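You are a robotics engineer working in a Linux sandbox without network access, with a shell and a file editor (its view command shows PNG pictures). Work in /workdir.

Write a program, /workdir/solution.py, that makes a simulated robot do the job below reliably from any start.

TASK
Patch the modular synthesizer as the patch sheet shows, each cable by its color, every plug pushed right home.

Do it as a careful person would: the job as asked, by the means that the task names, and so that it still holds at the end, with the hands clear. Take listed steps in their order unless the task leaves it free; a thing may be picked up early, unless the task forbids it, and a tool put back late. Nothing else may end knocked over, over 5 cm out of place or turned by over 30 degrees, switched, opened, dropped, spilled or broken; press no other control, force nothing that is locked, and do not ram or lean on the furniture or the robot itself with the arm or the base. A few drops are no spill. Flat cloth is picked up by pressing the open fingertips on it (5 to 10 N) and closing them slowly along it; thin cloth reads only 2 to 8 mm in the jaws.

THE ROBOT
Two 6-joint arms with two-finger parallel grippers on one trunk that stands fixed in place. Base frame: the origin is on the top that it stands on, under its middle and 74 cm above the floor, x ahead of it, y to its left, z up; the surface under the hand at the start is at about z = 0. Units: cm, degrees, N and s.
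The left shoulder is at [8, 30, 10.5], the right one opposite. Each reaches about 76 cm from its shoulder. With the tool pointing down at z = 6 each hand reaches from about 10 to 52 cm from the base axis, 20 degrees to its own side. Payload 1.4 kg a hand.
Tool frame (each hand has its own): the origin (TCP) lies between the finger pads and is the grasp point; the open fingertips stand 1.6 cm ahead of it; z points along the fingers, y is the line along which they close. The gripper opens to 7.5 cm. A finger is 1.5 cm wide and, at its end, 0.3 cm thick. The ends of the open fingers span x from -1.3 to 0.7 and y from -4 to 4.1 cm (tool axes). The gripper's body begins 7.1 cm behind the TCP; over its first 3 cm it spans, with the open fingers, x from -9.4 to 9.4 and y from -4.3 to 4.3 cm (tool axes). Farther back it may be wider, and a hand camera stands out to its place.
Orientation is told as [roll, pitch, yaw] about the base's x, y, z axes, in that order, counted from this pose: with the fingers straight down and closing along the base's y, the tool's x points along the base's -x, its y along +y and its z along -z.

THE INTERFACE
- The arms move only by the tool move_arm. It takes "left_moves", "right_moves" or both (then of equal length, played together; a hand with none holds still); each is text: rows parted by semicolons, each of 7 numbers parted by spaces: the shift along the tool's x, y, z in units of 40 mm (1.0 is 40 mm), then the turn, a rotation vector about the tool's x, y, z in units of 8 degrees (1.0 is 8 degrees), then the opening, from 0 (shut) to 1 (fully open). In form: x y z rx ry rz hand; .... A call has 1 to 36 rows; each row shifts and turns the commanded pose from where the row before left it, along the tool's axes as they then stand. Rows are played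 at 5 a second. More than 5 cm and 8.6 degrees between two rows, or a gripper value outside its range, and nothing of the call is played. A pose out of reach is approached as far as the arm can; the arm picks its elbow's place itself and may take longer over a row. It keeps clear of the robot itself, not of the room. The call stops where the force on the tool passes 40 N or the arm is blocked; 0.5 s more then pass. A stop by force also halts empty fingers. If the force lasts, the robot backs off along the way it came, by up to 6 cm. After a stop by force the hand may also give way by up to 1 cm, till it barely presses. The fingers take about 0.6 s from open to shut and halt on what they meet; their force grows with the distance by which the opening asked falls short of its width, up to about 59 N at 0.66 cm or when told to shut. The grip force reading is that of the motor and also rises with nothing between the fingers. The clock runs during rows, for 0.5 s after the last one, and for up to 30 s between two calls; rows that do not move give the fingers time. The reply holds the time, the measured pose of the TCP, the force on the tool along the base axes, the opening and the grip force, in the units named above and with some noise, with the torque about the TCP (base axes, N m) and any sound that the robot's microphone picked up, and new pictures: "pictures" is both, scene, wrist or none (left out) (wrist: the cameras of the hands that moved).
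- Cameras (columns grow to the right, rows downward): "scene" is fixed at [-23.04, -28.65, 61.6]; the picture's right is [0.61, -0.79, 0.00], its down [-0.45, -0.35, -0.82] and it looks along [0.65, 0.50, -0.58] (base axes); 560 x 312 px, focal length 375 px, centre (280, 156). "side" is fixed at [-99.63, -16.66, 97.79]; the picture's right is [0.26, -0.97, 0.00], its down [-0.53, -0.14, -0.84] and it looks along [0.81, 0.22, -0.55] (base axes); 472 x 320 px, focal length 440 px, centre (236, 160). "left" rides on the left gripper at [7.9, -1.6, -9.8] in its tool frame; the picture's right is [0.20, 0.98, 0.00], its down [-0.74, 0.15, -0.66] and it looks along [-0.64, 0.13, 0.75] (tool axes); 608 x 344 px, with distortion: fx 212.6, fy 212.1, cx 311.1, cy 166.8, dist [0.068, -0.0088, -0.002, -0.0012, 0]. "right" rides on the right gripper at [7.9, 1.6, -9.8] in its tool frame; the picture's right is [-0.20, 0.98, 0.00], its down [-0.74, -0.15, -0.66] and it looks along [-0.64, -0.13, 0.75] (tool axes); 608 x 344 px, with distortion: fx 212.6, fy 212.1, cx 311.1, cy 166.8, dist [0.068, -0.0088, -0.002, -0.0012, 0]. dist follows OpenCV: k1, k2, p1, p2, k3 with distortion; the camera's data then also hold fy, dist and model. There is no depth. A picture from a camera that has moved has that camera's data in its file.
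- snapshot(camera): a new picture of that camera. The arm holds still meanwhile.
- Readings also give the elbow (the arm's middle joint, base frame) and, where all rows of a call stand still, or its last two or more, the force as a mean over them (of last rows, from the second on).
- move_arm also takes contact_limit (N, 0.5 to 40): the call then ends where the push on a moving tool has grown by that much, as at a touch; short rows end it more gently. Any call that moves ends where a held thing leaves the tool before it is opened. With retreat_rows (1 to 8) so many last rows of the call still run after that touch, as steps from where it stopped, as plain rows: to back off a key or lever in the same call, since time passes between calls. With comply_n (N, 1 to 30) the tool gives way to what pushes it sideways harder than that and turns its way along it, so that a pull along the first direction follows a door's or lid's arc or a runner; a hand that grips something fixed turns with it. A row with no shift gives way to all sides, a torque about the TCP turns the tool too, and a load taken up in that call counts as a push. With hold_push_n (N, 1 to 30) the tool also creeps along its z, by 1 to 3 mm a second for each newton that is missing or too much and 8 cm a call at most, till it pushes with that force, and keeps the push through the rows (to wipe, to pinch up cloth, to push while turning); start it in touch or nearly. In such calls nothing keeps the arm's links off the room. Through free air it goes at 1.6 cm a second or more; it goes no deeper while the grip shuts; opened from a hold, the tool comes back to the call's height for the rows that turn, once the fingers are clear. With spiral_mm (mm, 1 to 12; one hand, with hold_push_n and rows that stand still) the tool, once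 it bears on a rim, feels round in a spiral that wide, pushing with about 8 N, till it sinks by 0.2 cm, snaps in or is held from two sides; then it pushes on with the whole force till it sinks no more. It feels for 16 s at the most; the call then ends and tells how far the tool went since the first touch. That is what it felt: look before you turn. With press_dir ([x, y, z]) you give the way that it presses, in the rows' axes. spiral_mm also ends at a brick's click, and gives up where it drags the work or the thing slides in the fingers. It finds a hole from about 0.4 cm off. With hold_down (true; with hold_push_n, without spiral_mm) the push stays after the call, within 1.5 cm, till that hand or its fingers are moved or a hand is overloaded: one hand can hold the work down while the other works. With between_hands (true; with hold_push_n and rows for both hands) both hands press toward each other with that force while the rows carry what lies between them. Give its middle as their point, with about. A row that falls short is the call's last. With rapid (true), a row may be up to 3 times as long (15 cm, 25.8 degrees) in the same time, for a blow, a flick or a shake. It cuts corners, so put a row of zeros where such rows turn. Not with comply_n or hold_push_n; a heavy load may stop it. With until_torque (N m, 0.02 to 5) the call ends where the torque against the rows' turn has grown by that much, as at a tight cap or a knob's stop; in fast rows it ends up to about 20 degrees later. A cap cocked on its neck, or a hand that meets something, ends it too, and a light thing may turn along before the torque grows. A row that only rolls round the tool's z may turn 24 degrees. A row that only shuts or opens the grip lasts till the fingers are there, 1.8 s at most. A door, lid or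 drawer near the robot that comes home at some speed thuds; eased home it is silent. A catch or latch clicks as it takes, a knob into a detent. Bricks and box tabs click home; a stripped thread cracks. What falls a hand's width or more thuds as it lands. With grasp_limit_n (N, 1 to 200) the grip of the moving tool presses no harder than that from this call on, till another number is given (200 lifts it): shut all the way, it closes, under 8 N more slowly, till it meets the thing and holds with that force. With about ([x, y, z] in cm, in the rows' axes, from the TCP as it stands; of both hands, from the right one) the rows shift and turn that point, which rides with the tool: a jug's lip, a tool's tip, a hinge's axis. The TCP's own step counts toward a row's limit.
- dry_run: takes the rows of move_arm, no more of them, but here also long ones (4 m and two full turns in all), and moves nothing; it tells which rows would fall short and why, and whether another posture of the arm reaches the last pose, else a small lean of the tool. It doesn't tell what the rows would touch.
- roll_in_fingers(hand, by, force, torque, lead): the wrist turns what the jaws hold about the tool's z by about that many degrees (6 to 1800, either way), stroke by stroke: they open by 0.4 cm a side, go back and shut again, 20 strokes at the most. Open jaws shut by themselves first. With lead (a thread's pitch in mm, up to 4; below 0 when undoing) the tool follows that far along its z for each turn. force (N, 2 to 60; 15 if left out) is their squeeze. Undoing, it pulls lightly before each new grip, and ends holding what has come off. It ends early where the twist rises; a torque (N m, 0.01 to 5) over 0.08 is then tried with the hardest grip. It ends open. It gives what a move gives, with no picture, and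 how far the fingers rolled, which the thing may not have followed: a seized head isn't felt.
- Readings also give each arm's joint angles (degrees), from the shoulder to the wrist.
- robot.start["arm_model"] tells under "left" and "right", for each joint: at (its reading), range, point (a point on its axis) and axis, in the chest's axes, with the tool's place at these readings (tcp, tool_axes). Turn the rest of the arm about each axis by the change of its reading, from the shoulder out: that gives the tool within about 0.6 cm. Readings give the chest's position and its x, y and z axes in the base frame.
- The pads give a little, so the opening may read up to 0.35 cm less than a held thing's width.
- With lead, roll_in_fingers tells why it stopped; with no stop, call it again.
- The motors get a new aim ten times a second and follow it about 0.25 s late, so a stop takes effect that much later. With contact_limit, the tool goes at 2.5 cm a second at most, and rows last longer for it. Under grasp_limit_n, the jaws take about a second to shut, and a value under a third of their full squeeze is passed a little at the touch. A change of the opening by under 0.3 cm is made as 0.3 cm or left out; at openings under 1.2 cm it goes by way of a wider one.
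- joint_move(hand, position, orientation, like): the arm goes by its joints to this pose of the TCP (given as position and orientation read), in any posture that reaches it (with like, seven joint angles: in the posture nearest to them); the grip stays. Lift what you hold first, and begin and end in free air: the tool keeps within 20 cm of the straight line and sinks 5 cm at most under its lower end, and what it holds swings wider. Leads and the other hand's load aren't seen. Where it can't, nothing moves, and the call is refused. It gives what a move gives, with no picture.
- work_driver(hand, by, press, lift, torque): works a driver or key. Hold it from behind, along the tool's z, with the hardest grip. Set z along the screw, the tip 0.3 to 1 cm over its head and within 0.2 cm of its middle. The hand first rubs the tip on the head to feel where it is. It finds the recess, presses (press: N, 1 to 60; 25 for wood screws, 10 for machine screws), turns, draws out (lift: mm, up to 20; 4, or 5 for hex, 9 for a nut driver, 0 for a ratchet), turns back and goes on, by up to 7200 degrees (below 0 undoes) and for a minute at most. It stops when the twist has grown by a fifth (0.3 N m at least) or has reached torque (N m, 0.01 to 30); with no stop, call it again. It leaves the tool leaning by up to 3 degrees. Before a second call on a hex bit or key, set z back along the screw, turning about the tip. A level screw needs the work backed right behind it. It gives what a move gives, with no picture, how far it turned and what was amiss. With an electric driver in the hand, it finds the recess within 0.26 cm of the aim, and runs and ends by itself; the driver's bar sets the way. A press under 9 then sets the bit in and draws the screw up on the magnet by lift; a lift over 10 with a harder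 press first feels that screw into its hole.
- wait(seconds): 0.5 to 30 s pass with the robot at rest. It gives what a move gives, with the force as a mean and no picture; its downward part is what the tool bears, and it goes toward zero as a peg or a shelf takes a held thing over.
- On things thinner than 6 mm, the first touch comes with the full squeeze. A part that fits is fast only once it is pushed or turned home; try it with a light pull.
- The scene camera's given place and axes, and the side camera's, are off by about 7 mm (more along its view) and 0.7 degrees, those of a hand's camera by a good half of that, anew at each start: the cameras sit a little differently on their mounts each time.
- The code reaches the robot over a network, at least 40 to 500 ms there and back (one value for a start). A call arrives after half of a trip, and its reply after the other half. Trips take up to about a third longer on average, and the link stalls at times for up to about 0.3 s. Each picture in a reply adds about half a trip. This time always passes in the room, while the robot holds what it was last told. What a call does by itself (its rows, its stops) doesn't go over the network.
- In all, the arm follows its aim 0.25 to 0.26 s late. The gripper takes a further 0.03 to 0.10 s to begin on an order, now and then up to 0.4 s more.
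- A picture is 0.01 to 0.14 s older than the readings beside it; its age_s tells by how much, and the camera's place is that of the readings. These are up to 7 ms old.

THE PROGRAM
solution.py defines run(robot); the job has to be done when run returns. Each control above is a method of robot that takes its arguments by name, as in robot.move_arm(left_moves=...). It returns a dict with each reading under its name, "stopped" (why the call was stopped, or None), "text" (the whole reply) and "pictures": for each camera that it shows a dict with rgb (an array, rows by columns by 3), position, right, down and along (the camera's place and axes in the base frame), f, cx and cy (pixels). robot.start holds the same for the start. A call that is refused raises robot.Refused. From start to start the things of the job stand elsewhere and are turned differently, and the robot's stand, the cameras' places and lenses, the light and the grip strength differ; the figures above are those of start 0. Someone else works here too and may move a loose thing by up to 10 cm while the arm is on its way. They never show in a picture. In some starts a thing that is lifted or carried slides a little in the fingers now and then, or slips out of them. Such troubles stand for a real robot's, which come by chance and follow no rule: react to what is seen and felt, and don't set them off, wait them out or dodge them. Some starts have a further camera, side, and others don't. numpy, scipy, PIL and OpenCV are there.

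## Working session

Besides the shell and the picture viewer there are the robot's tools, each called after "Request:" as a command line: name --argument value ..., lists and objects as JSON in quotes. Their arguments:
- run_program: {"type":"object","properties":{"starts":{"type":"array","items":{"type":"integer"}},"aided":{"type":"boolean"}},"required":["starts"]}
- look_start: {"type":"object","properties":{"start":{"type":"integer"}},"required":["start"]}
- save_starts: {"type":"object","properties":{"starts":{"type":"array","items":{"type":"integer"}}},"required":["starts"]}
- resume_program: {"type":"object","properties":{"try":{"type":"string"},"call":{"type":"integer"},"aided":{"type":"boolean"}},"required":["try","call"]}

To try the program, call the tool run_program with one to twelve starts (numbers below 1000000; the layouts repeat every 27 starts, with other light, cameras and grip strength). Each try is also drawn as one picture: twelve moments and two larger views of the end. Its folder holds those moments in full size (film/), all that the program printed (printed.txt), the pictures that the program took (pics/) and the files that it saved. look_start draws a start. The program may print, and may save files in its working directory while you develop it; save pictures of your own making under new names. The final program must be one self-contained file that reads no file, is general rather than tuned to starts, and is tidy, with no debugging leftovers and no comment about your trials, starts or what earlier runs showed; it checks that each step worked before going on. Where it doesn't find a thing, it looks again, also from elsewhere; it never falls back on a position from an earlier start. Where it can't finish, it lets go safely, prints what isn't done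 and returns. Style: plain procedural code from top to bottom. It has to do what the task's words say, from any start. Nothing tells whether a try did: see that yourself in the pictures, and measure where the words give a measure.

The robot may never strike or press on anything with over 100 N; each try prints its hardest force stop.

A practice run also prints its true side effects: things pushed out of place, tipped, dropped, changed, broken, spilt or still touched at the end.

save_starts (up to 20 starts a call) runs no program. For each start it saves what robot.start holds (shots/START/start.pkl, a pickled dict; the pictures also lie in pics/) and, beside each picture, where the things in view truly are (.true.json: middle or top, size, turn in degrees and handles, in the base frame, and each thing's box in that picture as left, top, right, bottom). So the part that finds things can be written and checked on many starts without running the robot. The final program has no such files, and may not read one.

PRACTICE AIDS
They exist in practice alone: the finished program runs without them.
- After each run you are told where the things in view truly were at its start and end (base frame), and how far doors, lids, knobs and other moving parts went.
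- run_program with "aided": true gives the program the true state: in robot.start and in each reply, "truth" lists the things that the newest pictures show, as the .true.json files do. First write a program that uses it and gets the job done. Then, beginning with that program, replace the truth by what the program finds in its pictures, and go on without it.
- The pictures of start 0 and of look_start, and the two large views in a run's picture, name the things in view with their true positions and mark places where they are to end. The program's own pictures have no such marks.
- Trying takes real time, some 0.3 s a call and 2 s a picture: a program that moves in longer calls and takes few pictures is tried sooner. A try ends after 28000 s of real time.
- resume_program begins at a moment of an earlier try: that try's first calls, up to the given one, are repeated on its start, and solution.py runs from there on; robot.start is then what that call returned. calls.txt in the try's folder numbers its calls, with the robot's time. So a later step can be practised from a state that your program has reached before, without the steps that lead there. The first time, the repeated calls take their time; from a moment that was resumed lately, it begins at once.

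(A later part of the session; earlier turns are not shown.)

```bash
cd /workdir && cat src/a_head.py src/b_kin.py src/c_cam.py src/e_room.py
```

```text
"""Patches the modular synthesizer as its patch sheet shows. Units: cm, degrees, N."""
import math
from functools import lru_cache
from itertools import product
from types import SimpleNamespace

import cv2
import numpy as np
from scipy.optimize import least_squares
from scipy.sparse.csgraph import dijkstra
from scipy.spatial.transform import Rotation

# What is known of the room, and of each arm, as the job goes on.
world = SimpleNamespace()
LEFT, RIGHT = ARMS = SimpleNamespace(name="left", side=1), SimpleNamespace(name="right", side=-1)

# ---------------------------------------------------------------- geometry

UP = np.array([0.0, 0.0, 1.0])
TOOL_DOWN = np.diag([-1.0, 1.0, -1.0])


def unit(v):
    v = np.asarray(v, float)
    return v / np.maximum(np.linalg.norm(v, axis=-1, keepdims=True), 1e-12)


def turn(vector):
    """Rotation matrix of a rotation vector in degrees."""
    return cv2.Rodrigues(np.radians(np.asarray(vector, float)))[0]


def turn_of(matrix):
    return Rotation.from_matrix(matrix).as_rotvec(degrees=True)


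def about_axis(axis, degrees):
    """Rotation matrices about x, y or z (0, 1, 2) for any array of angles."""
    cos, sin = np.cos(np.radians(degrees)), np.sin(np.radians(degrees))
    a, b = (axis + 1) % 3, (axis + 2) % 3
    matrix = np.zeros(np.shape(degrees) + (3, 3))
    matrix[..., axis, axis] = 1
    matrix[..., a, a] = matrix[..., b, b] = cos
    matrix[..., b, a], matrix[..., a, b] = sin, -sin
    return matrix


def heading(azimuth):
    return about_axis(2, azimuth)[..., 0]


def azimuth_of(v):
    return math.degrees(math.atan2(v[1], v[0]))


def angle_between(a, b):
    return np.degrees(np.arccos(np.clip((unit(a) * unit(b)).sum(-1), -1, 1)))


def length(v):
    return np.linalg.norm(v, axis=-1)


def grid(*choices):
    """Every combination of the choices, as one array for each."""
    return [a.ravel() for a in np.meshgrid(*(np.asarray(c, float) for c in choices), indexing="ij")]


# ---------------------------------------------------------------- kinematics
# Joints: base yaw, shoulder, elbow, wrist pitch, wrist side (0 is straight), roll.

JOINT_AXIS = (2, 1, 1, 1, 0, 2)
LINKS = np.array([[2, 0, 0], [0, 0, 26.4], [-6, 0, 24.5], [0, 0, 7.4], [0, 0, 0], [4.4, 0, 16.63]])
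LINK_WEIGHT = np.array([0, 12, 9, 4.5, 4, 7.5])  # N
LINK_MIDDLE = np.array([[0, 0, 0], [0, 0, -13], [0, 0, -12], [-3, 0, -1], [0, 0, 3], [-3.5, 0, -9]])
JOINT_LOW = np.array([-148, -55, 16, -88, -80, -118.0])
JOINT_HIGH = np.array([148, 110, 160, 88, 80, 118.0])
STIFFNESS = np.radians([80, 80, 80, 10, 10, 10])  # N m per degree


def chain(arm, q):
    """The end and the axes of each link, for one set of joint angles or many."""
    place, axes, places, frames = arm.base, arm.axes, [], []
    for j in range(6):
        axes = axes @ about_axis(JOINT_AXIS[j], q[..., j])
        place = place + axes @ LINKS[j]
        places.append(place)
        frames.append(axes)
    return np.stack(places, -2), np.stack(frames, -3)


def tool_pose(arm, q):
    places, frames = chain(arm, q)
    return places[..., 5, :], frames[..., 5, :, :]


def joints_of(arm, p, R):
    """Joint angles for one tool pose or many; out of reach, the elbow comes out below its range."""
    wrist = (p - R @ LINKS[5] - arm.base) @ arm.axes
    yaw = np.arctan2(wrist[..., 1], wrist[..., 0])
    local = about_axis(2, -np.degrees(yaw)) @ arm.axes.T @ R
    side = np.arcsin(np.clip(-local[..., 1, 2], -1, 1))
    pitch = np.arctan2(local[..., 0, 2], local[..., 2, 2]) % (2 * np.pi)
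    roll = np.arctan2(local[..., 1, 0], local[..., 1, 1])
    out = length(wrist[..., :2]) - LINKS[0, 0] - LINKS[3, 2] * np.sin(pitch)
    up = wrist[..., 2] - LINKS[3, 2] * np.cos(pitch)
    upper, fore = length(LINKS[1]), length(LINKS[2])
    bend = np.arccos(np.clip((out ** 2 + up ** 2 - upper ** 2 - fore ** 2) / (2 * upper * fore), -1, 1))
    shoulder = np.arctan2(out, up) - np.arctan2(fore * np.sin(bend), upper + fore * np.cos(bend))
    elbow = bend + math.atan2(-LINKS[2, 0], LINKS[2, 2])
    return np.degrees(np.stack([yaw, shoulder, elbow, pitch - shoulder - elbow, side, roll], -1))


def joint_room(q):
    return np.minimum(q - JOINT_LOW, JOINT_HIGH - q).min(-1)


def joint_lines(arm, q):
    """A point on each joint's axis, the axis, and the links' ends and frames."""
    places, frames = chain(arm, q)
    points = places - np.einsum("...jab,jb->...ja", frames, LINKS)
    axes = np.stack([frames[..., j, :, JOINT_AXIS[j]] for j in range(6)], -2)
    return points, axes, places, frames


def joint_torques(arm, q, point, force):
    """The joints' torques (N m) that exert a force at a point of the hand."""
    points, axes, _, _ = joint_lines(arm, q)
    return (np.cross(point[..., None, :] - points, force) * axes).sum(-1) / 100


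def gravity_torques(arm, q):
    points, axes, places, frames = joint_lines(arm, q)
    middles = places + np.einsum("jab,jb->ja", frames, LINK_MIDDLE)
    levers = np.array([LINK_WEIGHT[j:] @ (middles[j:] - points[j]) for j in range(6)])
    return (np.cross(levers, -UP) * axes).sum(-1) / 100


def pointing(azimuth, tilt, roll=0.0):
    """Tool axes with the fingers tilted from straight down towards an azimuth; roll 0 has the camera underneath."""
    return about_axis(2, azimuth) @ about_axis(1, -np.asarray(tilt)) @ TOOL_DOWN @ about_axis(2, roll)


# ---------------------------------------------------------------- cameras

def view_of(name, picture):
    lens = (picture["f"], picture.get("fy", picture["f"]), picture["cx"], picture["cy"],
            tuple(np.asarray(picture.get("dist", np.zeros(5)), float)))
    axes = np.column_stack([picture["right"], picture["down"], picture["along"]])
    rgb = np.ascontiguousarray(picture["rgb"], np.uint8)
    return {"name": name, "rgb": rgb, "grey": rgb.astype(np.float32).mean(2), "lens": lens,
            "p": np.array(picture["position"], float), "R": Rotation.from_matrix(axes).as_matrix(),
            "free": np.ones(rgb.shape[:2], np.uint8)}


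def project(view, points):
    """Pixels of points; those behind or far beside the camera get -1000."""
    fx, fy, cx, cy, (k1, k2, p1, p2, k3) = view["lens"]
    local = (np.asarray(points, float) - view["p"]) @ view["R"]
    depth = np.maximum(local[..., 2], 1e-3)
    x, y = local[..., 0] / depth, local[..., 1] / depth
    r2 = x * x + y * y
    radial = 1 + r2 * (k1 + r2 * (k2 + r2 * k3))
    pixels = np.stack([cx + fx * (x * radial + 2 * p1 * x * y + p2 * (r2 + 2 * x * x)),
                       cy + fy * (y * radial + p1 * (r2 + 2 * y * y) + 2 * p2 * x * y)], -1)
    pixels[r2 > 4.5] = -1000
    return pixels


def undistort(lens, pixels):
    fx, fy, cx, cy, dist = lens
    matrix = np.array([[fx, 0, cx], [0, fy, cy], [0, 0, 1.0]])
    flat = cv2.undistortPoints(np.asarray(pixels, float).reshape(-1, 1, 2), matrix, np.array(dist))
    return np.column_stack([flat[:, 0], np.ones(len(flat))]).reshape(*np.shape(pixels)[:-1], 3)


def rays(view, pixels):
    return unit(undistort(view["lens"], pixels) @ view["R"].T)


@lru_cache(maxsize=8)
def ray_table(lens, shape, fine):
    rows, columns = (np.mgrid[:shape[0] * fine, :shape[1] * fine] + 0.5) / fine - 0.5
    return undistort(lens, np.stack([columns, rows], -1)).astype(np.float32)


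def sample(image, pixels, border=0):
    pixels = np.asarray(pixels, np.float32)
    values = cv2.remap(image, pixels.reshape(-1, pixels.shape[-2], 2), None, cv2.INTER_LINEAR, borderValue=border)
    return values.reshape(pixels.shape[:-1] + image.shape[2:])


def blur(image, sigma):
    return cv2.GaussianBlur(image, (0, 0), sigma)


def moved(view, change):
    """The view shifted by change[:3] and turned by change[3:]."""
    return dict(view, p=view["p"] + change[:3], R=turn(change[3:]) @ view["R"])


# ---------------------------------------------------------------- keeping clear of things

# A finger's sections in tool axes: z, the x of its rear edge, its thickness.
FINGER = ((1.55, -0.95, 0.25), (0.7, -1.5, 0.4), (-0.3, -2.3, 0.55), (-1.4, -3.1, 0.75), (-3.2, -4.3, 1.55), (-5.3, -5.5, 2.4))
FINGER_FRONT = 0.35
FULL_GAP = 7.5
# Balls around the arm's links: the link, a place in its axes counted from its end, a radius with some to spare.
ARM_BALLS = np.array([(1, 0, 0, -13, 5), (1, 0, 0, 0, 5.5), (2, 0, 0, -24, 5), (2, 0, 0, -16, 4.5), (2, 0, 0, -8, 4.5),
                      (2, 0, 0, 0, 5), (3, -5.5, 0, 0, 4.2), (3, 0, 0, 0, 4.2)])


def other(arm):
    return RIGHT if arm is LEFT else LEFT


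@lru_cache(maxsize=128)
def hand_balls(side, gap):
    """Balls (x, y, z, radius) in tool axes that stand for the fingers, and those for the rest of the hand."""
    fingers = [(x, sign * (gap + thick) / 2, z - min(thick / 2, 0.2), thick / 2) for z, rear, thick in FINGER
               for x in (FINGER_FRONT - thick / 2, rear + thick / 2) for sign in (1, -1)]
    body = [(x, y, -8.3, 2.1) for x in (-7.6, -4.2, -0.8) for y in (-2.7, 0, 2.7)]
    body += [(-9.1, y, -6.9, 0.8) for y in (-3.6, 0, 3.6)] + [(-4.4, 0, -12.3, 3.8)]
    camera = [(x, -1.6 * side * x / 8.5, -10.9, r) for x, r in ((1.5, 1.1), (3.5, 1.1), (5.5, 1.1), (8.5, 2.0))]
    return np.array(fingers), np.array(body + camera)


def robot_balls(arm, q, gap):
    """Centres and radii of the balls of the fingers, the hand and the arm, in this order."""
    places, frames = chain(arm, q)
    own = np.vstack(hand_balls(arm.side, round(gap, 1)))
    links = ARM_BALLS[:, 0].astype(int)
    on_hand = places[..., 5:, :] + own[:, :3] @ np.swapaxes(frames[..., 5, :, :], -1, -2)
    on_arm = places[..., links, :] + np.einsum("...kab,kb->...ka", frames[..., links, :, :], ARM_BALLS[:, 1:4])
    return np.float32(np.concatenate([on_hand, on_arm], -2)), np.float32(np.r_[own[:, 3], ARM_BALLS[:, 4]])


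def box_distance(local, low, high):
    excess = [np.maximum(low[k] - local[..., k], local[..., k] - high[k]) for k in range(3)]
    outside = np.sqrt(sum(np.maximum(e, 0) ** 2 for e in excess))
    return outside + np.minimum(np.maximum(np.maximum(excess[0], excess[1]), excess[2]), 0)


def rod_distance(points, start, end):
    offsets, way = points - np.float32(start), np.float32(end) - np.float32(start)
    along, span = offsets @ way, float(way @ way) + 1e-9
    share = np.clip(along / span, 0, 1)
    return np.sqrt(np.maximum(np.einsum("...a,...a", offsets, offsets) - share * (2 * along - share * span), 0))


def in_axes(plane, points):
    return (points - np.float32(plane[0])) @ np.float32(plane[1])


def synth_distance(points):
    local = in_axes(world.panel, points)
    case = box_distance(local, (-20.3, -6.8, -9), (20.3, 6.8, 0))
    return np.minimum(case, box_distance(local, (-18, 4.1, -9), (18, 5.9, 1.5)))


def room_distance(points, wall):
    """Distance to the synthesizer, the sheet and the wall behind it, and the robot's pole."""
    local = in_axes(world.room, points)
    leaning = in_axes(((0, 7.5, -PANEL_HEIGHT), about_axis(0, -31)), local)
    return np.minimum.reduce([synth_distance(points), wall - local[..., 1],
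                              box_distance(leaning, (-24, 0, -10), (24, 30, 32)),
                              rod_distance(points, (0, 0, 0), (0, 0, 7)) - 5.2,
                              rod_distance(points, (0, 0, 7), (-13, 0, 60)) - 3.5])


def arm_rods(arm):
    """An arm as obstacles for the other, generously."""
    places, frames = chain(arm, arm.q)
    tool = places[5] + np.array([[-1, 0, -1], [-4.4, 0, -8], [8.5, 0, -10.7]]) @ frames[5].T
    return [(arm.base * [1, 1, 0], arm.base, 7), (places[0], places[1], 7), (places[1], places[2], 9),
            (places[2], tool[1], 10), (tool[1], tool[0], 7.5), (tool[1], tool[2], 4)]


def jack_place(jack):
    return on_plane(world.panel, JACK_UV[jack])


def standing_rods(skip=None):
    """The plugs that stand in their jacks, as obstacles."""
    return [(jack_place(jack), jack_place(jack) + UP * 3.4, 0.6) for jack in world.filled if jack != skip]


def clearance(arm, q, gap, rods, on_table=False):
    """The least distance of the arm to the room and to rods, for one posture or many."""
    centres, radii = robot_balls(arm, q, gap)
    height = centres[..., 2].copy()
    height[..., :4 * len(FINGER)] += 9 * on_table
    distance = np.minimum(room_distance(centres, arm.wall), height)
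    for start, end, radius in rods:
        distance = np.minimum(distance, rod_distance(centres, start, end) - radius)
    hand = slice(0, -len(ARM_BALLS))
    own_base = rod_distance(centres[..., hand, :], arm.base * [1, 1, 0], arm.base + UP * 3) - 7 - radii[hand]
    wrist_out = ((centres[..., -1, :] - arm.base) * heading(q[..., 0])).sum(-1) - 4
    return np.minimum.reduce([(distance - radii).min(-1), own_base.min(-1), wrist_out])


def among_cords(arm, q):
    """How deep the hand is in the space where cords lie or arch over the panel."""
    p = tool_pose(arm, q)[0]
    depth = (10 if arm.held is None else 20) - p[..., 2]
    if world.filled:
        depth = np.maximum(depth, -box_distance(in_axes(world.panel, p), (-27, -16, -20), (27, 14, 18)))
    return np.maximum(depth, 0)


def effort(a, b):
    """The rows that a joint move takes, roughly."""
    return length((b - a) * [0.22, 0.2, 0.17, 0.12, 0.12, 0.12])


def between(a, b, count):
    return a + (b - a) * np.linspace(0, 1, count + 1)[1:, None]


def waypoints(arm, ends):
    """Postures that a way between two ends might lead through."""
    p, R = tool_pose(arm, ends)
    inward = unit((arm.base - p) * [1, 1, 0])
    raised = [joints_of(arm, p + UP * up + inward * back, R) for up, back in ((6, 0), (12, 0), (12, 8), (20, 4), (6, 10))]
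    tucked = [ends * [1, 0, 0, 0, 0.5, 0.5] + [0, *bend, 0, 0] for bend in ((-15, 85, 75), (-35, 110, 60), (0, 60, 75))]
    strewn = world.dice.uniform(ends.min(0) - 35, ends.max(0) + 35, (30, 6))
    return np.clip(np.vstack([*raised, *tucked, strewn]), JOINT_LOW + 4, JOINT_HIGH - 4)


def plan_path(arm, start, goal):
    """Postures that lead from start to goal clear of everything and, where it can be done, of the cords."""
    ends, rods = np.array([start, goal]), standing_rods() + arm_rods(other(arm))
    margins = np.minimum(clearance(arm, ends, arm.width, rods) - 0.4, 2.5)
    vias = waypoints(arm, ends)
    nodes = np.vstack([ends, vias[clearance(arm, vias, arm.width, rods) > 2.5]])
    steps = effort(nodes[:, None], nodes)
    sweep = nodes[:, None, None] + (nodes - nodes[:, None])[:, :, None] * np.linspace(0.1, 0.9, 5)[:, None]
    costs = steps * (1 + 0.35 * among_cords(arm, sweep).mean(-1)) + 1.5
    checked = set()
    while True:
        total, after = dijkstra(costs, indices=1, return_predecessors=True)
        if np.isinf(total[0]):
            return None
        route = [0]
        while route[-1] != 1:
            route.append(after[route[-1]])
        unchecked = [edge for edge in zip(route, route[1:]) if edge not in checked]
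        if not unchecked:
            return list(nodes[route[1:]])
        a, b = unchecked[0]
        checked.add((a, b))
        path = between(nodes[a], nodes[b], int(steps[a, b] * 2.5) + 2)
        wanted = np.minimum(margins[:, None] + 0.3 * effort(ends[:, None], path), 2.5).min(0)
        if (clearance(arm, path, arm.width, rods) < wanted).any():
            costs[a, b] = costs[b, a] = 0
```

```bash
cd /workdir && cat src/d_panel.py src/f_calib.py src/g_move.py
```

```text
# ---------------------------------------------------------------- the panel
# Panel axes: u along the row of modules, v towards the knobs, from the middle of the face.

MODULES = ("SEQUENCER", "OSCILLATOR", "FILTER", "ENVELOPE", "AMPLIFIER")
MODULE_WIDTH = 7.62
PANEL_HEIGHT = 5.0
ROW_V = {"out": -4.2, "in": -0.3}
JACK_UV = {(row, column): np.array([(column // 2 - 2) * MODULE_WIDTH + (1.8 if column % 2 else -1.8), v])
           for row, v in ROW_V.items() for column in range(10)}
ART_SPAN = np.array([22.0, 8.0])
ART_STEP = 0.04


@lru_cache(maxsize=1)
def panel_art():
    """The panel's face as a grey picture, u to the right and v downwards."""
    u, v = np.meshgrid(*(np.arange(-s, s + 1e-6, ART_STEP) for s in ART_SPAN))
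    across = np.abs((u + 2.5 * MODULE_WIDTH) % MODULE_WIDTH - MODULE_WIDTH / 2)
    beside = np.abs(across - 1.8)
    art = np.full(u.shape, 165, np.float32)
    art[(across < 3.42) & (v > -5.7) & (v < -2.22)] = 45
    art[(beside < 1.15) & (np.abs(v + 3.0) < 0.3)] = 90
    art[(beside < 1.15) & (np.abs(v - 0.87) < 0.28)] = 125
    art[(across < 2.7) & (np.abs(v - 2.45) < 0.35)] = 115
    for row in ROW_V.values():
        art[np.hypot(beside, v - row) < 0.57] = 115
        art[np.hypot(beside, v - row) < 0.2] = 8
    art[np.hypot(across - 3.41, np.abs(v) - 6.07) < 0.22] = 100
    art[np.hypot(beside, v - 5.0) < 0.85] = 20
    art[across > 3.78] = 70
    art[np.abs(u) > 2.5 * MODULE_WIDTH] = 50
    art[v < -6.43] = 25
    art[v > 6.43] = 90
    return blur(art, 0.8)


def on_plane(plane, uv):
    """Base-frame points of (u, v) on a plane, given as its origin and axes."""
    return plane[0] + np.asarray(uv) @ plane[1][:, :2].T


def level_plane(x, y, yaw):
    return np.array([x, y, PANEL_HEIGHT]), turn([0, 0, yaw])


def contrast(image, valid, sigma):
    """Brighter or darker than the surroundings, from -1 to 1; 0 where nothing is seen."""
    level = np.log(image + 12) * valid
    return np.tanh((level - blur(level, sigma) / (blur(valid, sigma) + 1e-3)) / 0.3) * valid


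def flattened(view, plane, span, step):
    """The contrast picture of a plane as the view shows it."""
    u, v = np.meshgrid(*(np.arange(-s, s + 1e-6, step) for s in span))
    pixels = project(view, on_plane(plane, np.stack([u, v], -1)))
    scale = step * view["lens"][0] / np.linalg.norm(plane[0] - view["p"])
    valid = (sample(view["free"].astype(np.float32), pixels) > 0.99).astype(np.float32)
    return contrast(sample(blur(view["grey"], max(0.3, 0.35 * scale)), pixels), valid, 1.5 / step)


@lru_cache(maxsize=4)
def panel_pattern(step):
    u, v = np.meshgrid(*(np.arange(-s, s + 1e-6, step) for s in ART_SPAN))
    art = sample(blur(panel_art(), 0.45 * step / ART_STEP), (np.stack([u, v], -1) + ART_SPAN) / ART_STEP)
    return contrast(art, np.ones_like(art), 1.5 / step) * (v < 4.0)


def best_shift(view, plane, reach, step=0.25):
    """How well, and at what shift within reach, the panel's pattern matches on a plane."""
    pattern = panel_pattern(step)
    scores = cv2.matchTemplate(flattened(view, plane, ART_SPAN + reach, step), pattern, cv2.TM_CCORR)
    _, best, _, where = cv2.minMaxLoc(scores)
    return best / float((pattern * pattern).sum()), np.array(where) * step - reach


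def rendered_panel(view, plane):
    shape = view["grey"].shape
    local = ray_table(view["lens"], shape, 2) @ (view["R"].T @ plane[1]).astype(np.float32)
    eye = ((view["p"] - plane[0]) @ plane[1]).astype(np.float32)
    uv = eye[:2] + local[..., :2] * (eye[2] / np.maximum(-local[..., 2:], 1e-3))
    art = sample(panel_art(), np.clip((uv + ART_SPAN) / ART_STEP, -5, 5000), 60)
    return blur(cv2.resize(art, shape[::-1], interpolation=cv2.INTER_AREA), 0.7)


def peak(scores):
    """Height and sub-pixel place of the best score, or None if it lies on the border."""
    _, best, _, (x, y) = cv2.minMaxLoc(scores)
    if not (0 < x < scores.shape[1] - 1 and 0 < y < scores.shape[0] - 1):
        return None
    offsets = [(a - c) / (2 * min(a - 2 * best + c, -1e-6))
               for a, c in (scores[y, [x - 1, x + 1]], scores[[y - 1, y + 1], x])]
    return best, np.array([x, y]) + offsets


def panel_marks(view, plane, reach, size):
    """Pairs of points on the plane and the pixels where the view shows them."""
    borders = [((k - 2.5) * MODULE_WIDTH, v) for k in range(6) for v in (-5.9, -2.2)]
    marks = np.array([*JACK_UV.values(), *borders])
    expected = rendered_panel(view, plane)
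    corners = project(view, on_plane(plane, marks[:, None] + size * np.array([[1, 0], [0, 1], [-1, 0], [0, -1]])))
    points = on_plane(plane, marks)
    height, width = expected.shape
    found = []
    for point, pixel, box in zip(points, project(view, points), corners):
        x, y = np.round(pixel).astype(int)
        w, h = np.clip(np.ptp(box, axis=0) / 2, 4, 30).astype(int)
        left, right, top, bottom = max(x - w, reach), min(x + w + 1, width - reach), max(y - h, reach), min(y + h + 1, height - reach)
        if right - left < 1.6 * w or bottom - top < 1.6 * h or view["free"][top:bottom, left:right].mean() < 0.9:
            continue
        window = view["grey"][top - reach:bottom + reach, left - reach:right + reach]
        match = peak(cv2.matchTemplate(window, expected[top:bottom, left:right], cv2.TM_CCOEFF_NORMED))
        if match and match[0] > 0.7:
            found.append((point, pixel + match[1] - reach))
    return np.array([f[0] for f in found]), np.array([f[1] for f in found])


def fit_view(view, points, pixels, doubt, slack):
    """Moves the camera, within about doubt (cm, degrees), so that points fall on pixels."""
    weights = np.repeat(1 / np.array(doubt), 3)

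    def misfit(change):
        errors = project(moved(view, change), points) - pixels
        size = np.linalg.norm(errors, axis=1, keepdims=True) / slack + 1e-9
        return np.r_[(errors / slack * np.sqrt(np.log1p(size ** 2)) / size).ravel() * 2, change * weights]

    result = moved(view, least_squares(misfit, np.zeros(6), method="lm", max_nfev=200).x)
    return result, np.linalg.norm(project(result, points) - pixels, axis=1)


def register(view, plane, doubt):
    """The view with its camera's place corrected against the panel, or None."""
    fitted = view
    if doubt[1] > 2:
        trials = [moved(view, np.r_[0, 0, 0, a, b, c]) for a in (-5, 0, 5) for b in (-5, 0, 5) for c in (-4, 0, 4)]
        matches = [best_shift(trial, plane, 5.0) for trial in trials]
        index = max(range(len(trials)), key=lambda i: matches[i][0])
        fitted = moved(trials[index], np.r_[-plane[1][:, :2] @ matches[index][1], 0, 0, 0])
    for reach, size, slack in ((12, 1.8, 3.0), (6, 1.2, 1.2), (3, 0.85, 0.5), (2, 0.85, 0.4)):
        points, pixels = panel_marks(fitted, plane, reach, size)
        if len(points) >= 4:
            fitted, errors = fit_view(fitted, points, pixels, doubt, slack)
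    if len(points) < 7 or (errors < 0.7).sum() < max(7, 0.6 * len(points)):
        return None
    return dict(fitted, marks=(((points - plane[0]) @ plane[1])[errors < 0.7, :2], pixels[errors < 0.7]))


# ---------------------------------------------------------------- calibration
# A Kalman filter holds the panel's x, y and yaw and, for each arm, how the truth differs from the readings: for each
# joint an offset, its give under load, its backlash and a passing error; then the camera's mount and the arm's base.

PASSING = np.array([0.1, 0.1, 0.12, 0.25, 0.25, 0.25])
ARM_GUESS = np.r_[[0] * 6, 0, 0.02, 0.04, 0.16, 0.3, 0.1, 0.13, 0, 0, 0.2, 0.13, 0.13, [0] * 17]
ARM_DOUBT = np.r_[1, 1, 1, 3, 2, 2.5, 0.01, 0.03, 0.04, 0.1, 0.3, 0.2, [0.08] * 6, PASSING, [0.25] * 3, [0.3] * 3,
                  1.2, 1.2, 0.3, 0.6, 0.6]
JOINT_PART, PASSING_PART, MOUNT_PART, BASE_PART = slice(0, 24), slice(18, 24), slice(24, 30), slice(30, 35)


def set_state(state):
    world.state = state
    world.panel = level_plane(*state[:3])
    for arm in ARMS:
        mount, base = state[arm.states[MOUNT_PART]], state[arm.states[BASE_PART]]
        arm.base, arm.axes = arm.drawn.base + base[:3], turn([*base[3:], 0])
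        arm.mount = arm.drawn.mount[0] + mount[:3], turn(mount[3:]) @ arm.drawn.mount[1]


def joint_terms(arm, q, way):
    load = gravity_torques(arm, q)
    return np.hstack([np.eye(6), np.diag(load), np.diag(np.clip(load / 0.15 - way, -1, 1)), np.eye(6)])


def true_joints(arm):
    return arm.q + joint_terms(arm, arm.q, arm.way) @ world.state[arm.states[JOINT_PART]]


def as_read(arm, q):
    """The readings at which the arm, coming from where it is, has a true posture."""
    way = np.clip(arm.way + (q - true_joints(arm)) / 0.08, -1, 1)
    return q - joint_terms(arm, q + arm.q - true_joints(arm), way) @ world.state[arm.states[JOINT_PART]]


def true_pose(arm):
    return tool_pose(arm, true_joints(arm))


def hand_camera(arm):
    p, R = true_pose(arm)
    return {"p": p + R @ arm.mount[0], "R": R @ arm.mount[1]}


def forget_passing(arm, travelled):
    kept, fresh = np.ones(len(world.state)), np.zeros(len(world.state))
    kept[arm.states[PASSING_PART]] = np.exp(-travelled / 8 - travelled.sum() / 60 - 0.01)
    fresh[arm.states[PASSING_PART]] = PASSING ** 2
    world.doubt = world.doubt * np.outer(kept, kept) + np.diag(fresh * (1 - kept ** 2))
    world.state = world.state * kept


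def learn_from(arm, view):
    """Updates the filter with the panel's marks in a hand camera's view."""
    uv, pixels = view["marks"]
    prior = world.state
    probed = np.r_[0:3, arm.states[:6], arm.states[MOUNT_PART], arm.states[BASE_PART]]
    spread = np.eye(len(prior))[probed]
    spread[3:9, arm.states[JOINT_PART]] = joint_terms(arm, arm.q, arm.way)

    def expected(state):
        set_state(state)
        return project(dict(view, **hand_camera(arm)), on_plane(world.panel, uv)).ravel()

    state = prior
    for _ in range(2):
        now = expected(state)
        slopes = np.column_stack([expected(state + step) - now for step in np.eye(len(prior))[probed] * 0.01]) @ spread / 0.01
        gain = np.linalg.solve(slopes @ world.doubt @ slopes.T + 0.4 ** 2 * np.eye(len(now)), slopes @ world.doubt).T
        state = prior + gain @ (pixels.ravel() - now + slopes @ (state - prior))
    set_state(state)
    world.doubt = world.doubt - gain @ slopes @ world.doubt
    world.doubt = (world.doubt + world.doubt.T) / 2


# ---------------------------------------------------------------- moving

FRICTION = np.array([0.35, 1.3, 1.1, 1.35, 1.1, 1.1])  # degrees by which a joint trails its aim, to begin with
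FINE = np.array([0.06, 0.06, 0.08, 0.12, 0.12, 0.3])  # degrees within which a joint counts as there


def take_reply(reply):
    world.reply = reply
    for arm in ARMS:
        R = Rotation.from_euler("xyz", reply[f"{arm.name}_orientation"], degrees=True).as_matrix() @ TOOL_DOWN
        q = joints_of(arm.drawn, np.array(reply[f"{arm.name}_position"], float), R)
        if arm.q is not None:
            forget_passing(arm, np.maximum(np.abs(q - arm.q) - 0.1, 0))
        arm.q, arm.width = q, reply[f"{arm.name}_grip_width"]


def rows_between(arm, a, b, speed):
    """Postures from a to b, close enough for one row each."""
    count = 1
    while True:
        path = between(a, b, count)
        p, R = tool_pose(arm, np.vstack([a, path]))
        turned = length(turn_of(np.swapaxes(R[:-1], 1, 2) @ R[1:]))
        excess = max(length(np.diff(p, axis=0)).max() / 4.6, turned.max() / 8.2) / speed
        if excess <= 1:
            return list(path)
        count = max(count + 1, int(count * excess))


def play(arm, aims, speed=1.0, picture=False):
    """Commands the joints through aims; tells whether all of it was played."""
    aims = [arm.aim, *np.clip(aims, JOINT_LOW - [0, 25, 0, 0, 6, 0], JOINT_HIGH + [0, 0, 0, 0, 6, 0])]
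    path = [q for a, b in zip(aims, aims[1:]) for q in rows_between(arm, a, b, speed)]
    world.heard = ""
    while path:
        part, path = path[:36], path[36:]
        p, R = tool_pose(arm, np.array([arm.aim, *part]))
        shifts = np.einsum("nab,na->nb", R[:-1], np.diff(p, axis=0)) / 4
        turns = turn_of(np.swapaxes(R[:-1], 1, 2) @ R[1:]) / 8
        rows = "; ".join(" ".join(f"{x:.5f}" for x in (*s, *t, arm.gap / FULL_GAP)) for s, t in zip(shifts, turns))
        reply = world.robot.move_arm(**{f"{arm.name}_moves": rows}, pictures="wrist" if picture and not path else "none")
        take_reply(reply)
        world.heard += str(reply.get("heard") or "")
        arm.aim = part[-1]
        if reply["stopped"] or "out of reach" in reply["text"]:
            arm.aim, arm.in_step = arm.q, False
            return False
    return True


def get_in_step(arm):
    """After a stop the robot's commanded pose isn't known exactly; a joint move sets it anew."""
    if arm.in_step:
        return
    q = np.clip(arm.q, JOINT_LOW + 1, JOINT_HIGH - 1)
    p, R = tool_pose(arm.drawn, q)
    orientation = Rotation.from_matrix(R @ TOOL_DOWN).as_euler("xyz", degrees=True)
    try:
        take_reply(world.robot.joint_move(hand=arm.name, position=p.tolist(), orientation=orientation.tolist(),
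                                          like=list(world.reply[f"{arm.name}_joint angles"])))
        arm.aim, arm.in_step = q, True
    except world.robot.Refused:
        pass


def at_ease(arm, q):
    """The aim at which the joints stay at the readings q."""
    return q + arm.lag.mean(0)


def follow(arm, path, speed=1.0, picture=False, learn=True):
    """Leads the joints' readings along path, with each aim ahead by what the joint's friction takes."""
    start, at, way, aims = arm.q, arm.q, np.zeros(6), [at_ease(arm, arm.q)]
    for q in path:
        moving = np.abs(q - at) > FINE
        way = np.where(moving, np.sign(q - at), way)
        lag = np.where(way > 0, arm.lag[1], arm.lag[0])
        if np.abs(q - at).max() > 4:
            aims.append(np.where(moving, at + lag, aims[-1]))
        aims.append(np.where(moving, q + lag, aims[-1]))
        arm.way = np.clip(arm.way + np.where(moving, q - at, 0) / 0.15, -1, 1)
        at = np.where(moving, q, at)
    if not play(arm, [*aims[1:], aims[-1], aims[-1], at_ease(arm, path[-1])], speed, picture):
        raise RuntimeError("the arm was stopped")
    if learn:
        stuck = np.abs(arm.q - start) < np.minimum(FINE, np.abs(at - start) / 2)
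        change = 0.7 * np.clip(at - arm.q + 0.1 * way * stuck, -0.5, 0.5)
        arm.lag = np.clip(arm.lag + change * [way < 0, way > 0], [-2.5 * FRICTION, -FRICTION], [FRICTION, 2.5 * FRICTION])


def line_to(arm, p, R):
    """Readings along the straight way of the tool from where it is to a true pose."""
    here, axes = true_pose(arm)
    swing = turn_of(R @ axes.T)
    shares = between(0, 1, int(max(length(p - here) / 1.2, length(swing) / 4)) + 1)
    path = joints_of(arm, here + (p - here) * shares, np.array([turn(swing * s) for s in shares]) @ axes)
    if joint_room(path[-1]) < -1:
        raise RuntimeError("a pose is out of reach")
    return [as_read(arm, q) for q in path]


def joint_ways(arm, point):
    """How a point of the hand moves for each degree of each joint."""
    points, axes, _, _ = joint_lines(arm, true_joints(arm))
    return np.radians(np.cross(axes, point - points))


def nudge(arm, point, shift):
    """Shifts a point of the hand a little, by the three joints that do it most finely."""
    joints = [1, 3, 4]
    ways = joint_ways(arm, point)[joints]
    change = np.zeros(6)
    change[joints] = np.linalg.solve(ways @ ways.T + 1e-4 * np.eye(3), ways @ shift)
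    follow(arm, [as_read(arm, true_joints(arm) + change)])


def press(arm, point, steps):
    """Bears on something with a point of the hand, by aiming the soft joints beyond where they can get.

    Each step lowers the point by the shoulder, strokes it sideways by the base joint (both cm) and pushes down (N).
    """
    sideways, downward = joint_ways(arm, point)[:2]
    aims = []
    for sink, stroke, push in steps:
        turns = np.array([stroke / length(sideways), sink / -downward[2], 0, 0, 0, 0])
        torques = joint_torques(arm, true_joints(arm), point, np.sign(stroke) * unit(sideways) - push * UP)
        aims.append(at_ease(arm, arm.q) + turns + np.sign(turns) * np.ptp(arm.lag, axis=0) / 2 + torques / STIFFNESS)
    return play(arm, aims)


def relax(arm, picture=False):
    play(arm, [at_ease(arm, arm.q)] * 2, picture=picture)


def withdraw(arm, distance, picture=False):
    get_in_step(arm)
    p, R = true_pose(arm)
    follow(arm, line_to(arm, p + distance * way_out(R), R), speed=0.45, picture=picture, learn=False)


def grip(arm, gap, picture=False):
    arm.gap = gap
    play(arm, [arm.aim], picture=picture)


def travel(arm, goals, picture=False):
    """Goes through free air to the first of the true postures that there is a way to, and returns its index."""
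    get_in_step(arm)
    for index, goal in enumerate(goals):
        path = plan_path(arm, true_joints(arm), goal)
        if path:
            follow(arm, [as_read(arm, q) for q in path], picture=picture)
            return index
    raise RuntimeError("found no free way")


def park(arm):
    """Folds an arm away from the work."""
    yaw, shoulder, elbow, pitch = grid(np.arange(-75, 91, 15) * arm.side, (-45, -25), (80, 95, 110), (55, 80))
    q = np.column_stack([yaw, shoulder, elbow, pitch, 0 * yaw, 0 * yaw])
    away = np.minimum(length((tool_pose(arm, q)[0] - on_plane(world.panel, (0, -15)))[:, :2]), 60)
    cramped = np.maximum(4 - clearance(arm, q, arm.width, arm_rods(other(arm))), 0)
    travel(arm, q[np.argsort(10 * cramped + among_cords(arm, q) + 0.4 * effort(q, arm.q) - away)[:60]])
    arm.parked = True


def take_turn(arm):
    """Only one arm works at a time."""
    if not other(arm).parked:
        park(other(arm))
    arm.parked = False
```

```bash
cd /workdir && cat src/h_look.py src/i_plug.py src/j_plan.py
```

```text
# ---------------------------------------------------------------- looking

def hand_outline(arm, view):
    """Where in its own camera's picture the hand is not."""
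    own = dict(view, p=arm.mount[0], R=arm.mount[1])
    free = np.ones(view["grey"].shape, np.uint8)
    shapes = [[(x, y, z) for x in (-4, 1.2) for y in np.linspace(-4.7, 4.7, 7) for z in (-6.0, -8.5)]]
    for sign, pair in product((1, -1), zip(FINGER, FINGER[1:] + ((-6.9, -5.5, 2.4),))):
        shapes.append([(x, sign * (arm.width / 2 + y), z) for z, rear, thick in pair for x in (FINGER_FRONT, rear) for y in (0, thick)])
    for shape in shapes:
        cv2.fillConvexPoly(free, cv2.convexHull(np.round(project(own, shape)).astype(np.int32)), 0)
    return cv2.erode(free, np.ones((3, 3), np.uint8))


def snapshot(name):
    return view_of(name, world.robot.snapshot(camera=name)["pictures"][name])


def hand_view(arm):
    """What the hand's camera shows now, from where the filter believes it to be."""
    picture = world.reply["pictures"].get(arm.name)
    view = dict(view_of(arm.name, picture) if picture else snapshot(arm.name), **hand_camera(arm))
    return dict(view, free=hand_outline(arm, view))


def see(arm):
    """The hand camera's view; where it shows the panel, the calibration is brought up to date with it."""
    view = hand_view(arm)
    fitted = register(view, world.panel, (0.5, 1.0) if arm.calibrated else (3, 5))
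    if fitted is None:
        return view
    learn_from(arm, fitted)
    arm.calibrated = True
    return dict(fitted, **hand_camera(arm))


def find_panel(view):
    """How well the panel matches where it matches best, all over the table, and its x, y and yaw there."""
    matches = [(*best_shift(view, level_plane(45, -8, yaw), 35, 0.5), yaw) for yaw in range(-165, -14, 3)]
    score, shift, yaw = max(matches, key=lambda match: match[0])
    return score, np.r_[on_plane(level_plane(45, -8, yaw), shift)[:2], yaw]


def look_postures(arm, target, distances, elevations):
    """Postures, and the camera's places, from which it has the target in the free part of its picture."""
    bearing = azimuth_of(target - arm.base)
    distance, elevation, azimuth, spin = grid(distances, elevations, bearing + np.arange(0, 360, 30), np.arange(0, 360, 30))
    sight = pointing(azimuth, 90 - elevation, spin)
    R = sight @ about_axis(1, 20)
    place = target - sight[..., 2] * distance[:, None]
    q = joints_of(arm, place - R @ arm.mount[0], R)
    fit = np.flatnonzero(joint_room(q) > 8)
    fit = fit[clearance(arm, q[fit], arm.width, standing_rods()) > 3]
    return q[fit], place[fit]


def look_at(arm, spot, distances, elevations, earlier=()):
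    """A view of a spot, if it can be done from another side than the earlier views."""
    take_turn(arm)
    q, places = look_postures(arm, spot, distances, elevations)
    cost = 0.3 * effort(q, arm.q) + among_cords(arm, q) + 30 * behind_synth(spot + UP, places) + 0.4 * length(places - spot)
    for view in earlier:
        cost += 0.5 * np.maximum(40 - angle_between(places - spot, view["p"] - spot), 0)
    travel(arm, q[np.argsort(cost)[:12]], picture=True)
    return see(arm)


def calibrate(arm):
    """Shows the panel to an arm's camera from several sides."""
    views = []
    for u in (0, -6, 6, 0, -6, 6, 0):
        distances, elevations = ((22, 28, 36), (35, 50, 70)) if arm.calibrated else ((32, 38, 44), (50, 65))
        views.append(look_at(arm, on_plane(world.panel, (u, -2)), distances, elevations, views))
        if sum("marks" in view for view in views) == 3:
            return
    raise RuntimeError("the panel is not to be seen")


def pin_panel():
    """Takes the panel's place as given from now on, so that places once measured stay true."""
    shared = world.doubt[:, :3]
    world.doubt = world.doubt - shared @ np.linalg.solve(shared[:3] + 1e-4 * np.eye(3), shared.T)


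# ---------------------------------------------------------------- seeing plugs
# A plug is six numbers: the middle of its body, and the direction in which its pin points.

TIP = 2.75  # from the body's middle to the pin's tip
PIN = 1.4
PLUG_RADIUS = 0.6
HUES = {"red": 4, "yellow": 43, "green": 128, "blue": 218}
COLOURS = (*HUES, "white")
# Half of a plug's outline: along its axis, across, ahead on an end's ellipse; the normal across and ahead; a weight.
HALF_OUTLINE = np.float32([(s, 0.6, 0, 1, 0, 1) for s in np.linspace(-1.15, 1.15, 6)]
                          + [(1.35, 0.42, 0.43, 0, 1, 1.2), (1.35, 0.29, 0.52, 0, 1, 1.2), (-1.35, 0.52, -0.3, 0, -1, 0.6),
                             (-1.7, 0.35, 0, 1, 0, 0.8), (-2.0, 0.3, 0, 1, 0, 0.8), (-2.3, 0.25, 0, 1, 0, 0.7),
                             (-2.9, 0.18, 0, 1, 0, 0.5), (-3.3, 0.18, 0, 1, 0, 0.3)]
                          + [(s, 0.175, 0, 1, 0, 0.4) for s in (1.7, 2.0, 2.3)])
OUTLINE = np.vstack([HALF_OUTLINE, HALF_OUTLINE * np.float32([1, -1, 1, -1, 1, 1])])
ON_PIN = OUTLINE[:, 0] > 1.5


def table_points(view, pixels, height):
    sight = rays(view, pixels)
    return view["p"] + sight * ((view["p"][2] - height) / np.maximum(-sight[..., 2:], 0.02))


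def balanced(view):
    """The picture with the colour cast taken out, by the grey of the table."""
    if "balanced" not in view:
        rows, columns = np.mgrid[4:view["grey"].shape[0]:8, 4:view["grey"].shape[1]:8]
        spots = table_points(view, np.stack([columns, rows], -1), 0)
        table = (length(spots - [30, 0, 0]) < 50) & (spots[..., 0] > 0) & (in_axes(world.room, spots)[..., 1] < 5)
        table &= (view["free"][rows, columns] > 0) & (view["grey"][rows, columns] > 25) & (synth_distance(spots) > 4)
        if table.sum() > 150:
            colours = view["rgb"][rows, columns][table] + 1.0
            world.balance[view["name"]] = np.median(colours / colours.mean(1, keepdims=True), 0)
        view["balanced"] = view["rgb"] / np.float32(world.balance.get(view["name"], 1))
    return view["balanced"]


def tint(view, colour):
    """How much each pixel looks like plastic of a colour, from 0 to 1."""
    if colour not in view:
        hue, saturation, value = cv2.split(cv2.cvtColor(blur(balanced(view), 0.6), cv2.COLOR_RGB2HSV))
        if colour == "white":
            light = value * (1 - saturation)
            size = int(np.clip(2.6 * view["lens"][0] / max(view["p"][2] - 5, 10), 9, 55))
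            around = cv2.morphologyEx(blur(value, 1.5), cv2.MORPH_OPEN, np.ones((size, size), np.uint8))
            view[colour] = np.clip(np.log((light + 15) / (around + 15)) / 0.5 - 0.2, 0, 1) * np.clip(2.2 - 5 * saturation, 0, 1)
        else:
            off = np.abs((hue - HUES[colour] + 180) % 360 - 180) / (1.8 if colour in ("green", "blue") else 1)
            view[colour] = np.clip((saturation * value / (value + 12) - 0.2) / 0.25, 0, 1) * np.clip((24 - off) / 10, 0, 1)
    return view[colour]


def behind_synth(eye, points):
    """Whether the synthesizer's case hides points from an eye."""
    start, way = in_axes(world.panel, eye), (points - eye) @ world.panel[1] + 1e-9
    low, high = (np.array([-20.3, -6.8, -9]) - start) / way, (np.array([20.3, 6.8, -0.1]) - start) / way
    return np.maximum(np.minimum(low, high).max(-1), 0) < np.minimum(np.maximum(low, high).min(-1), 1)


def outline_pixels(view, plugs, reach):
    """For each plug, the pixels that lie by reach (cm) inside and outside the points of its outline."""
    middles, ways = np.float32(plugs[:, :3]), np.float32(plugs[:, 3:])
    sight = unit(middles - view["p"])
    across = unit(np.cross(ways, sight))
    ahead = np.cross(sight, across)
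    frames = np.stack([ways, across, ahead * np.abs((ways * sight).sum(-1, keepdims=True))], 1)
    points = middles[:, None] + OUTLINE[:, :3] @ frames
    normals = OUTLINE[:, 3:5] @ np.stack([across, ahead], 1)
    inward = np.where(OUTLINE[:, 4] == 0, np.minimum(reach, np.abs(OUTLINE[:, 1])), reach)
    return project(view, points - normals * inward[:, None]), project(view, points + normals * reach)


def likeness(view, colour, plugs, sharp=False):
    """How well each plug fits the view, up to about 1: by areas of colour, or by sharp edges."""
    pixel = float(length(plugs[:, :3].mean(0) - view["p"])) / view["lens"][0]
    inside, outside = outline_pixels(view, plugs, 0.9 * pixel if sharp else max(0.2, pixel))
    seen = sample(view["free"], inside) * sample(view["free"], outside)
    own = sample(tint(view, colour), inside)
    if sharp:
        step = length(sample(balanced(view), inside) - sample(balanced(view), outside))
        evidence = 2 * step / (step + 50) * np.where(ON_PIN, 0.8, 0.3 + 0.7 * own)
    else:
        evidence = (1.3 * own - 0.3 - sample(tint(view, colour), outside)) * ~ON_PIN
        opposite = np.roll(np.where(seen, evidence, 1), len(HALF_OUTLINE), 1)
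        evidence = 0.4 * evidence + 0.6 * np.minimum(evidence, opposite)
    return (seen * evidence) @ OUTLINE[:, 5] / OUTLINE[~ON_PIN, 5].sum() * ~behind_synth(view["p"], plugs[:, :3])


def implausibility(plugs):
    """A penalty for plugs that reach into the table or the synthesizer, and a small one for those off the table."""
    ends = plugs[:, None, :3] + plugs[:, None, 3:] * np.array([TIP, 1.35, -1.35])[:, None]
    sunk = np.maximum([0, 0.45, 0.45] - np.minimum(ends[..., 2], synth_distance(ends)), 0).max(1)
    return 0.3 * sunk + 0.06 * np.tanh(np.abs(ends[:, 1:, 2] - PLUG_RADIUS).sum(1) / 0.8)


def climb(score, start, spread, rounds=7, count=120):
    """Seeks the best of some numbers near a start by drawing ever closer around the best so far."""
    best, top, covariance = start, -np.inf, np.diag(np.square(spread))
    for _ in range(rounds):
        trials = np.vstack([best, world.dice.multivariate_normal(best, covariance, count, method="cholesky")])
        scores = score(trials)
        elite = trials[np.argsort(-scores)[:count // 8]]
        covariance = 0.25 * covariance + 0.75 * (elite - best).T @ (elite - best) / len(elite)
        best, top = elite[0], scores.max()
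    return best, top


def normal_plugs(numbers):
    return np.concatenate([numbers[..., :3], unit(numbers[..., 3:])], -1)


def fit_plug(views, colour, plug, spread, sharp=False):
    """The plug near a given one that fits the views best, and how well."""
    def score(trials):
        plugs = normal_plugs(trials)
        return np.mean([likeness(view, colour, plugs, sharp) for view in views], 0) - implausibility(plugs)

    best, top = climb(score, plug, np.repeat(spread, 3))
    return normal_plugs(best), top


def blob_pixels(view, colour):
    """The middles of patches of a colour that are about as thick as a plug."""
    thickness = cv2.distanceTransform(np.uint8(tint(view, colour) > 0.45) * view["free"], cv2.DIST_L2, 5)
    smooth = blur(thickness, 2.5)
    pixels = np.argwhere((smooth >= cv2.dilate(smooth, np.ones((7, 7), np.uint8))) & (thickness > 1.3))[:, ::-1]
    if not len(pixels):
        return pixels
    spots = table_points(view, pixels, PLUG_RADIUS)
    radii = thickness[pixels[:, 1], pixels[:, 0]] * length(spots - view["p"]) / view["lens"][0]
    likely = (radii > 0.3) & (radii < 2.2) & (length(spots - [25, 0, 0]) < 85)
    return pixels[likely]


def sphere_directions(count):
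    heights = np.linspace(-1, 1, count + 2)[1:-1]
    return heading(137.5 * np.arange(count)) * np.sqrt(1 - heights ** 2)[:, None] + UP * heights[:, None]


def find_plugs(views, colour, near=None, reach=99, flat=False):
    """The loose plugs of a colour that the last view shows, fitted to all views: (plug, likeness), the best first."""
    view, trials = views[-1], []
    level = heading(np.arange(0, 360, 15))
    for pixel in blob_pixels(view, colour):
        spot = table_points(view, pixel, PLUG_RADIUS)
        plugs = [np.hstack([spot + level * along, level]) for along in (-0.4, 0.4)]
        if not flat:
            ways = sphere_directions(70)
            spots = spot - unit(spot - view["p"]) * np.arange(0.5, length(spot - view["p"]) - 9, 0.7)[:, None]
            spots = spots[(spots[:, 2] < 13) & (synth_distance(spots) > 0.3) & (synth_distance(spots) < 12)]
            plugs += [np.hstack([np.tile(place, (len(ways), 1)), ways]) for place in spots]
        plugs = np.vstack(plugs)
        plugs = plugs[(room_distance(plugs[:, :3], 21) > 0.2) & (length(plugs[:, :3] - (spot if near is None else near)) < reach)]
        if len(plugs):
            scores = np.mean([likeness(v, colour, plugs) for v in views], 0) - implausibility(plugs)
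            best = np.argmax(scores)
            turned = np.argmax(scores - 9 * (plugs[:, 3:] @ plugs[best, 3:] > 0.3))
            trials += [(plugs[i], scores[i]) for i in (best, turned) if scores[i] > 0.05]
    trials.sort(key=lambda trial: -trial[1])
    fits = sorted((fit_plug(views, colour, plug, (0.3, 0.15)) for plug, _ in trials[:8]), key=lambda fit: -fit[1])
    found = []
    for plug, score in fits:
        seated = any(rod_distance(plug[:3], *rod[:2]) < 1.1 for rod in standing_rods())
        if score > 0.35 and not seated and all(rod_distance(plug[:3], p[:3] - 2 * p[3:], p[:3] + 2 * p[3:]) > 1 for p, _ in found):
            found.append((plug, score))
    return found


# ---------------------------------------------------------------- choosing grasps and insertions
# A grasp's slant is the angle between fingers and plug. The tool leans by as much when the plug stands in a jack.

PINCH = np.array([-0.35, 0, 0.6])  # where the plug's axis passes between the pads, in tool axes
LEAD = 0.8  # from there on to the middle of the plug's body
USEFUL_SLANTS = (12, 20, 28, 36, 44, 52, 57, 62)
ANY_SLANTS = tuple(s for s in range(-130, 131, 10) if abs(s) > 5)
LAG_LIMIT = np.array([8.8, 8.6, 8.8, 11.8, 11.8, 11.8])  # degrees; a joint that trails more counts as blocked
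FIRM = 30.0  # N


def held_at(slant):
    way = about_axis(1, slant)[..., 2]
    return np.concatenate([PINCH + LEAD * way, way], -1)


def grasp_axes(plug, slant, spin):
    way = plug[3:]
    level = unit(np.cross(UP, way) + 1e-6)
    return np.column_stack([np.cross(level, way), level, way]) @ about_axis(2, spin) @ about_axis(1, -np.asarray(slant))


def lowest_finger(p, R, gap):
    fingers = hand_balls(1, gap)[0]
    return (p[..., 2:] + R[..., 2, :] @ fingers[:, :3].T - fingers[:, 3]).min(-1)


def grasp_place(plug, R, gap):
    """Where the tool has a plug between its pads, and how far the table makes it stay short of that."""
    p = plug[:3] - plug[3:] * LEAD - R @ PINCH
    short = np.maximum(-lowest_finger(p, R, gap), 0)
    return p + UP * short[..., None], short


def way_out(R):
    """The direction, upwards for the most part, in which open fingers leave a plug."""
    return unit(UP - R[..., 1] * R[..., 2, 1, None] - 0.4 * R[..., 2])


def plug_rod(plug):
    return plug[:3] + plug[3:] * 1.2, plug[:3] - plug[3:] * 1.6, PLUG_RADIUS


def lies_flat(plug):
    return plug[2] < PLUG_RADIUS + 0.35 and abs(plug[5]) < 0.2


def gap_for(plug):
    return 3.0 if lies_flat(plug) else 3.8


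def grasps(arm, plug, slants, rods):
    """The ways in which an arm can take a plug, each with its cost, its slant and the tool's axes."""
    slant, spin = grid(slants, np.arange(0, 360, 7.5))
    gap, R = gap_for(plug), grasp_axes(plug, slant, spin)
    p, short = grasp_place(plug, R, gap)
    q, gate = joints_of(arm, p, R), joints_of(arm, p + 5 * way_out(R), R)
    room = np.minimum(joint_room(q), joint_room(gate) + 2)
    fit = np.flatnonzero((room > 2.5) & (short < 0.8) & (R[:, 2, 2] < -0.3))
    clear = np.minimum(clearance(arm, q[fit], gap, rods, on_table=True), clearance(arm, gate[fit], gap, rods) - 0.5)
    cost = 4 * np.maximum(1 - clear, 0) + 0.2 * np.maximum(10 - room[fit], 0) + 5 * short[fit] + 0.01 * np.abs(q[fit, 4])
    return [SimpleNamespace(arm=arm, plug=plug, slant=slant[i], R=R[i], cost=c) for i, c in zip(fit[clear > 0.1], cost[clear > 0.1])]


def upright_pose(held, tip, azimuth):
    """Tool poses that stand the held plug upright with its tip at a place."""
    way = held[3:]
    side = unit([0, 1, 0] - way * way[1])
    R = pointing(azimuth, 0) @ np.array([np.cross(side, way), side, way])
    return tip - R @ (held[:3] + TIP * way), R


def strength(arm, q, point):
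    """With how many newtons the arm can push down at a point."""
    return (LAG_LIMIT * STIFFNESS / (np.abs(joint_torques(arm, q, point, -UP)) + 1e-6)).min(-1)


def pushing_slant(arm, jack, azimuths):
    """For each azimuth, the slant at which a plug is best pushed home, and the force that is to be had there."""
    slants, rods, forces = np.array([14, 19, 24, 29, 34, 40]), standing_rods(jack), []
    for slant in slants:
        place = jack_place(jack)
        deep, high = (joints_of(arm, *upright_pose(held_at(slant), place - UP * depth, azimuths)) for depth in (PIN, -2))
        fit = (joint_room(deep) > 5) & (joint_room(high) > 2) & (clearance(arm, deep, 2.6, rods) > 0.2)
        forces.append(np.minimum(strength(arm, deep, place), FIRM + 0.01 * slant) * fit)
    return slants[np.argmax(forces, 0)], np.max(forces, 0)


def insertions(arm, held, jack):
    """The azimuths from which an arm can put the held plug into a jack, and their costs, the best first."""
    place, rods = jack_place(jack), standing_rods(jack)
    facing = azimuth_of(world.panel[1][:, 1])
    azimuth = facing + np.arange(-80, 81, 8)
    p, R = upright_pose(held, place - UP * PIN / 2, azimuth)
    q, gate = joints_of(arm, p, R), joints_of(arm, p + UP * 5, R)
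    room = np.minimum(joint_room(q), joint_room(gate) + 2)
    clear = np.minimum(clearance(arm, q, 2.6, rods), clearance(arm, gate, 1.2, rods) - 0.5)
    force = pushing_slant(arm, jack, azimuth)[1]
    sight = place + (p + UP + R @ arm.mount[0] - place)[:, None] * np.linspace(0.1, 0.9, 17)[:, None]
    hidden = sum(rod_distance(sight, a, b + UP * 2).min(1) < 1.1 for a, b, _ in rods)
    cost = (4 * np.maximum(1 - clear, 0) + 0.2 * np.maximum(10 - room, 0) + 0.5 * np.maximum(FIRM - force, 0) + 1.5 * hidden
            + 0.025 * np.abs(q[:, 4]) + 0.02 * np.abs(azimuth - facing))
    order = [i for i in np.argsort(cost) if room[i] > 3 and clear[i] > 0.2 and force[i] > 17]
    return azimuth[order], cost[order]


def insertion_costs(arm, jack):
    """What it costs an arm to insert a plug that it holds at each useful slant."""
    costs = {slant: insertions(arm, held_at(slant), jack)[1] for slant in USEFUL_SLANTS}
    return {slant: cost[0] + 0.05 * abs(slant - 24) for slant, cost in costs.items() if len(cost)}
```

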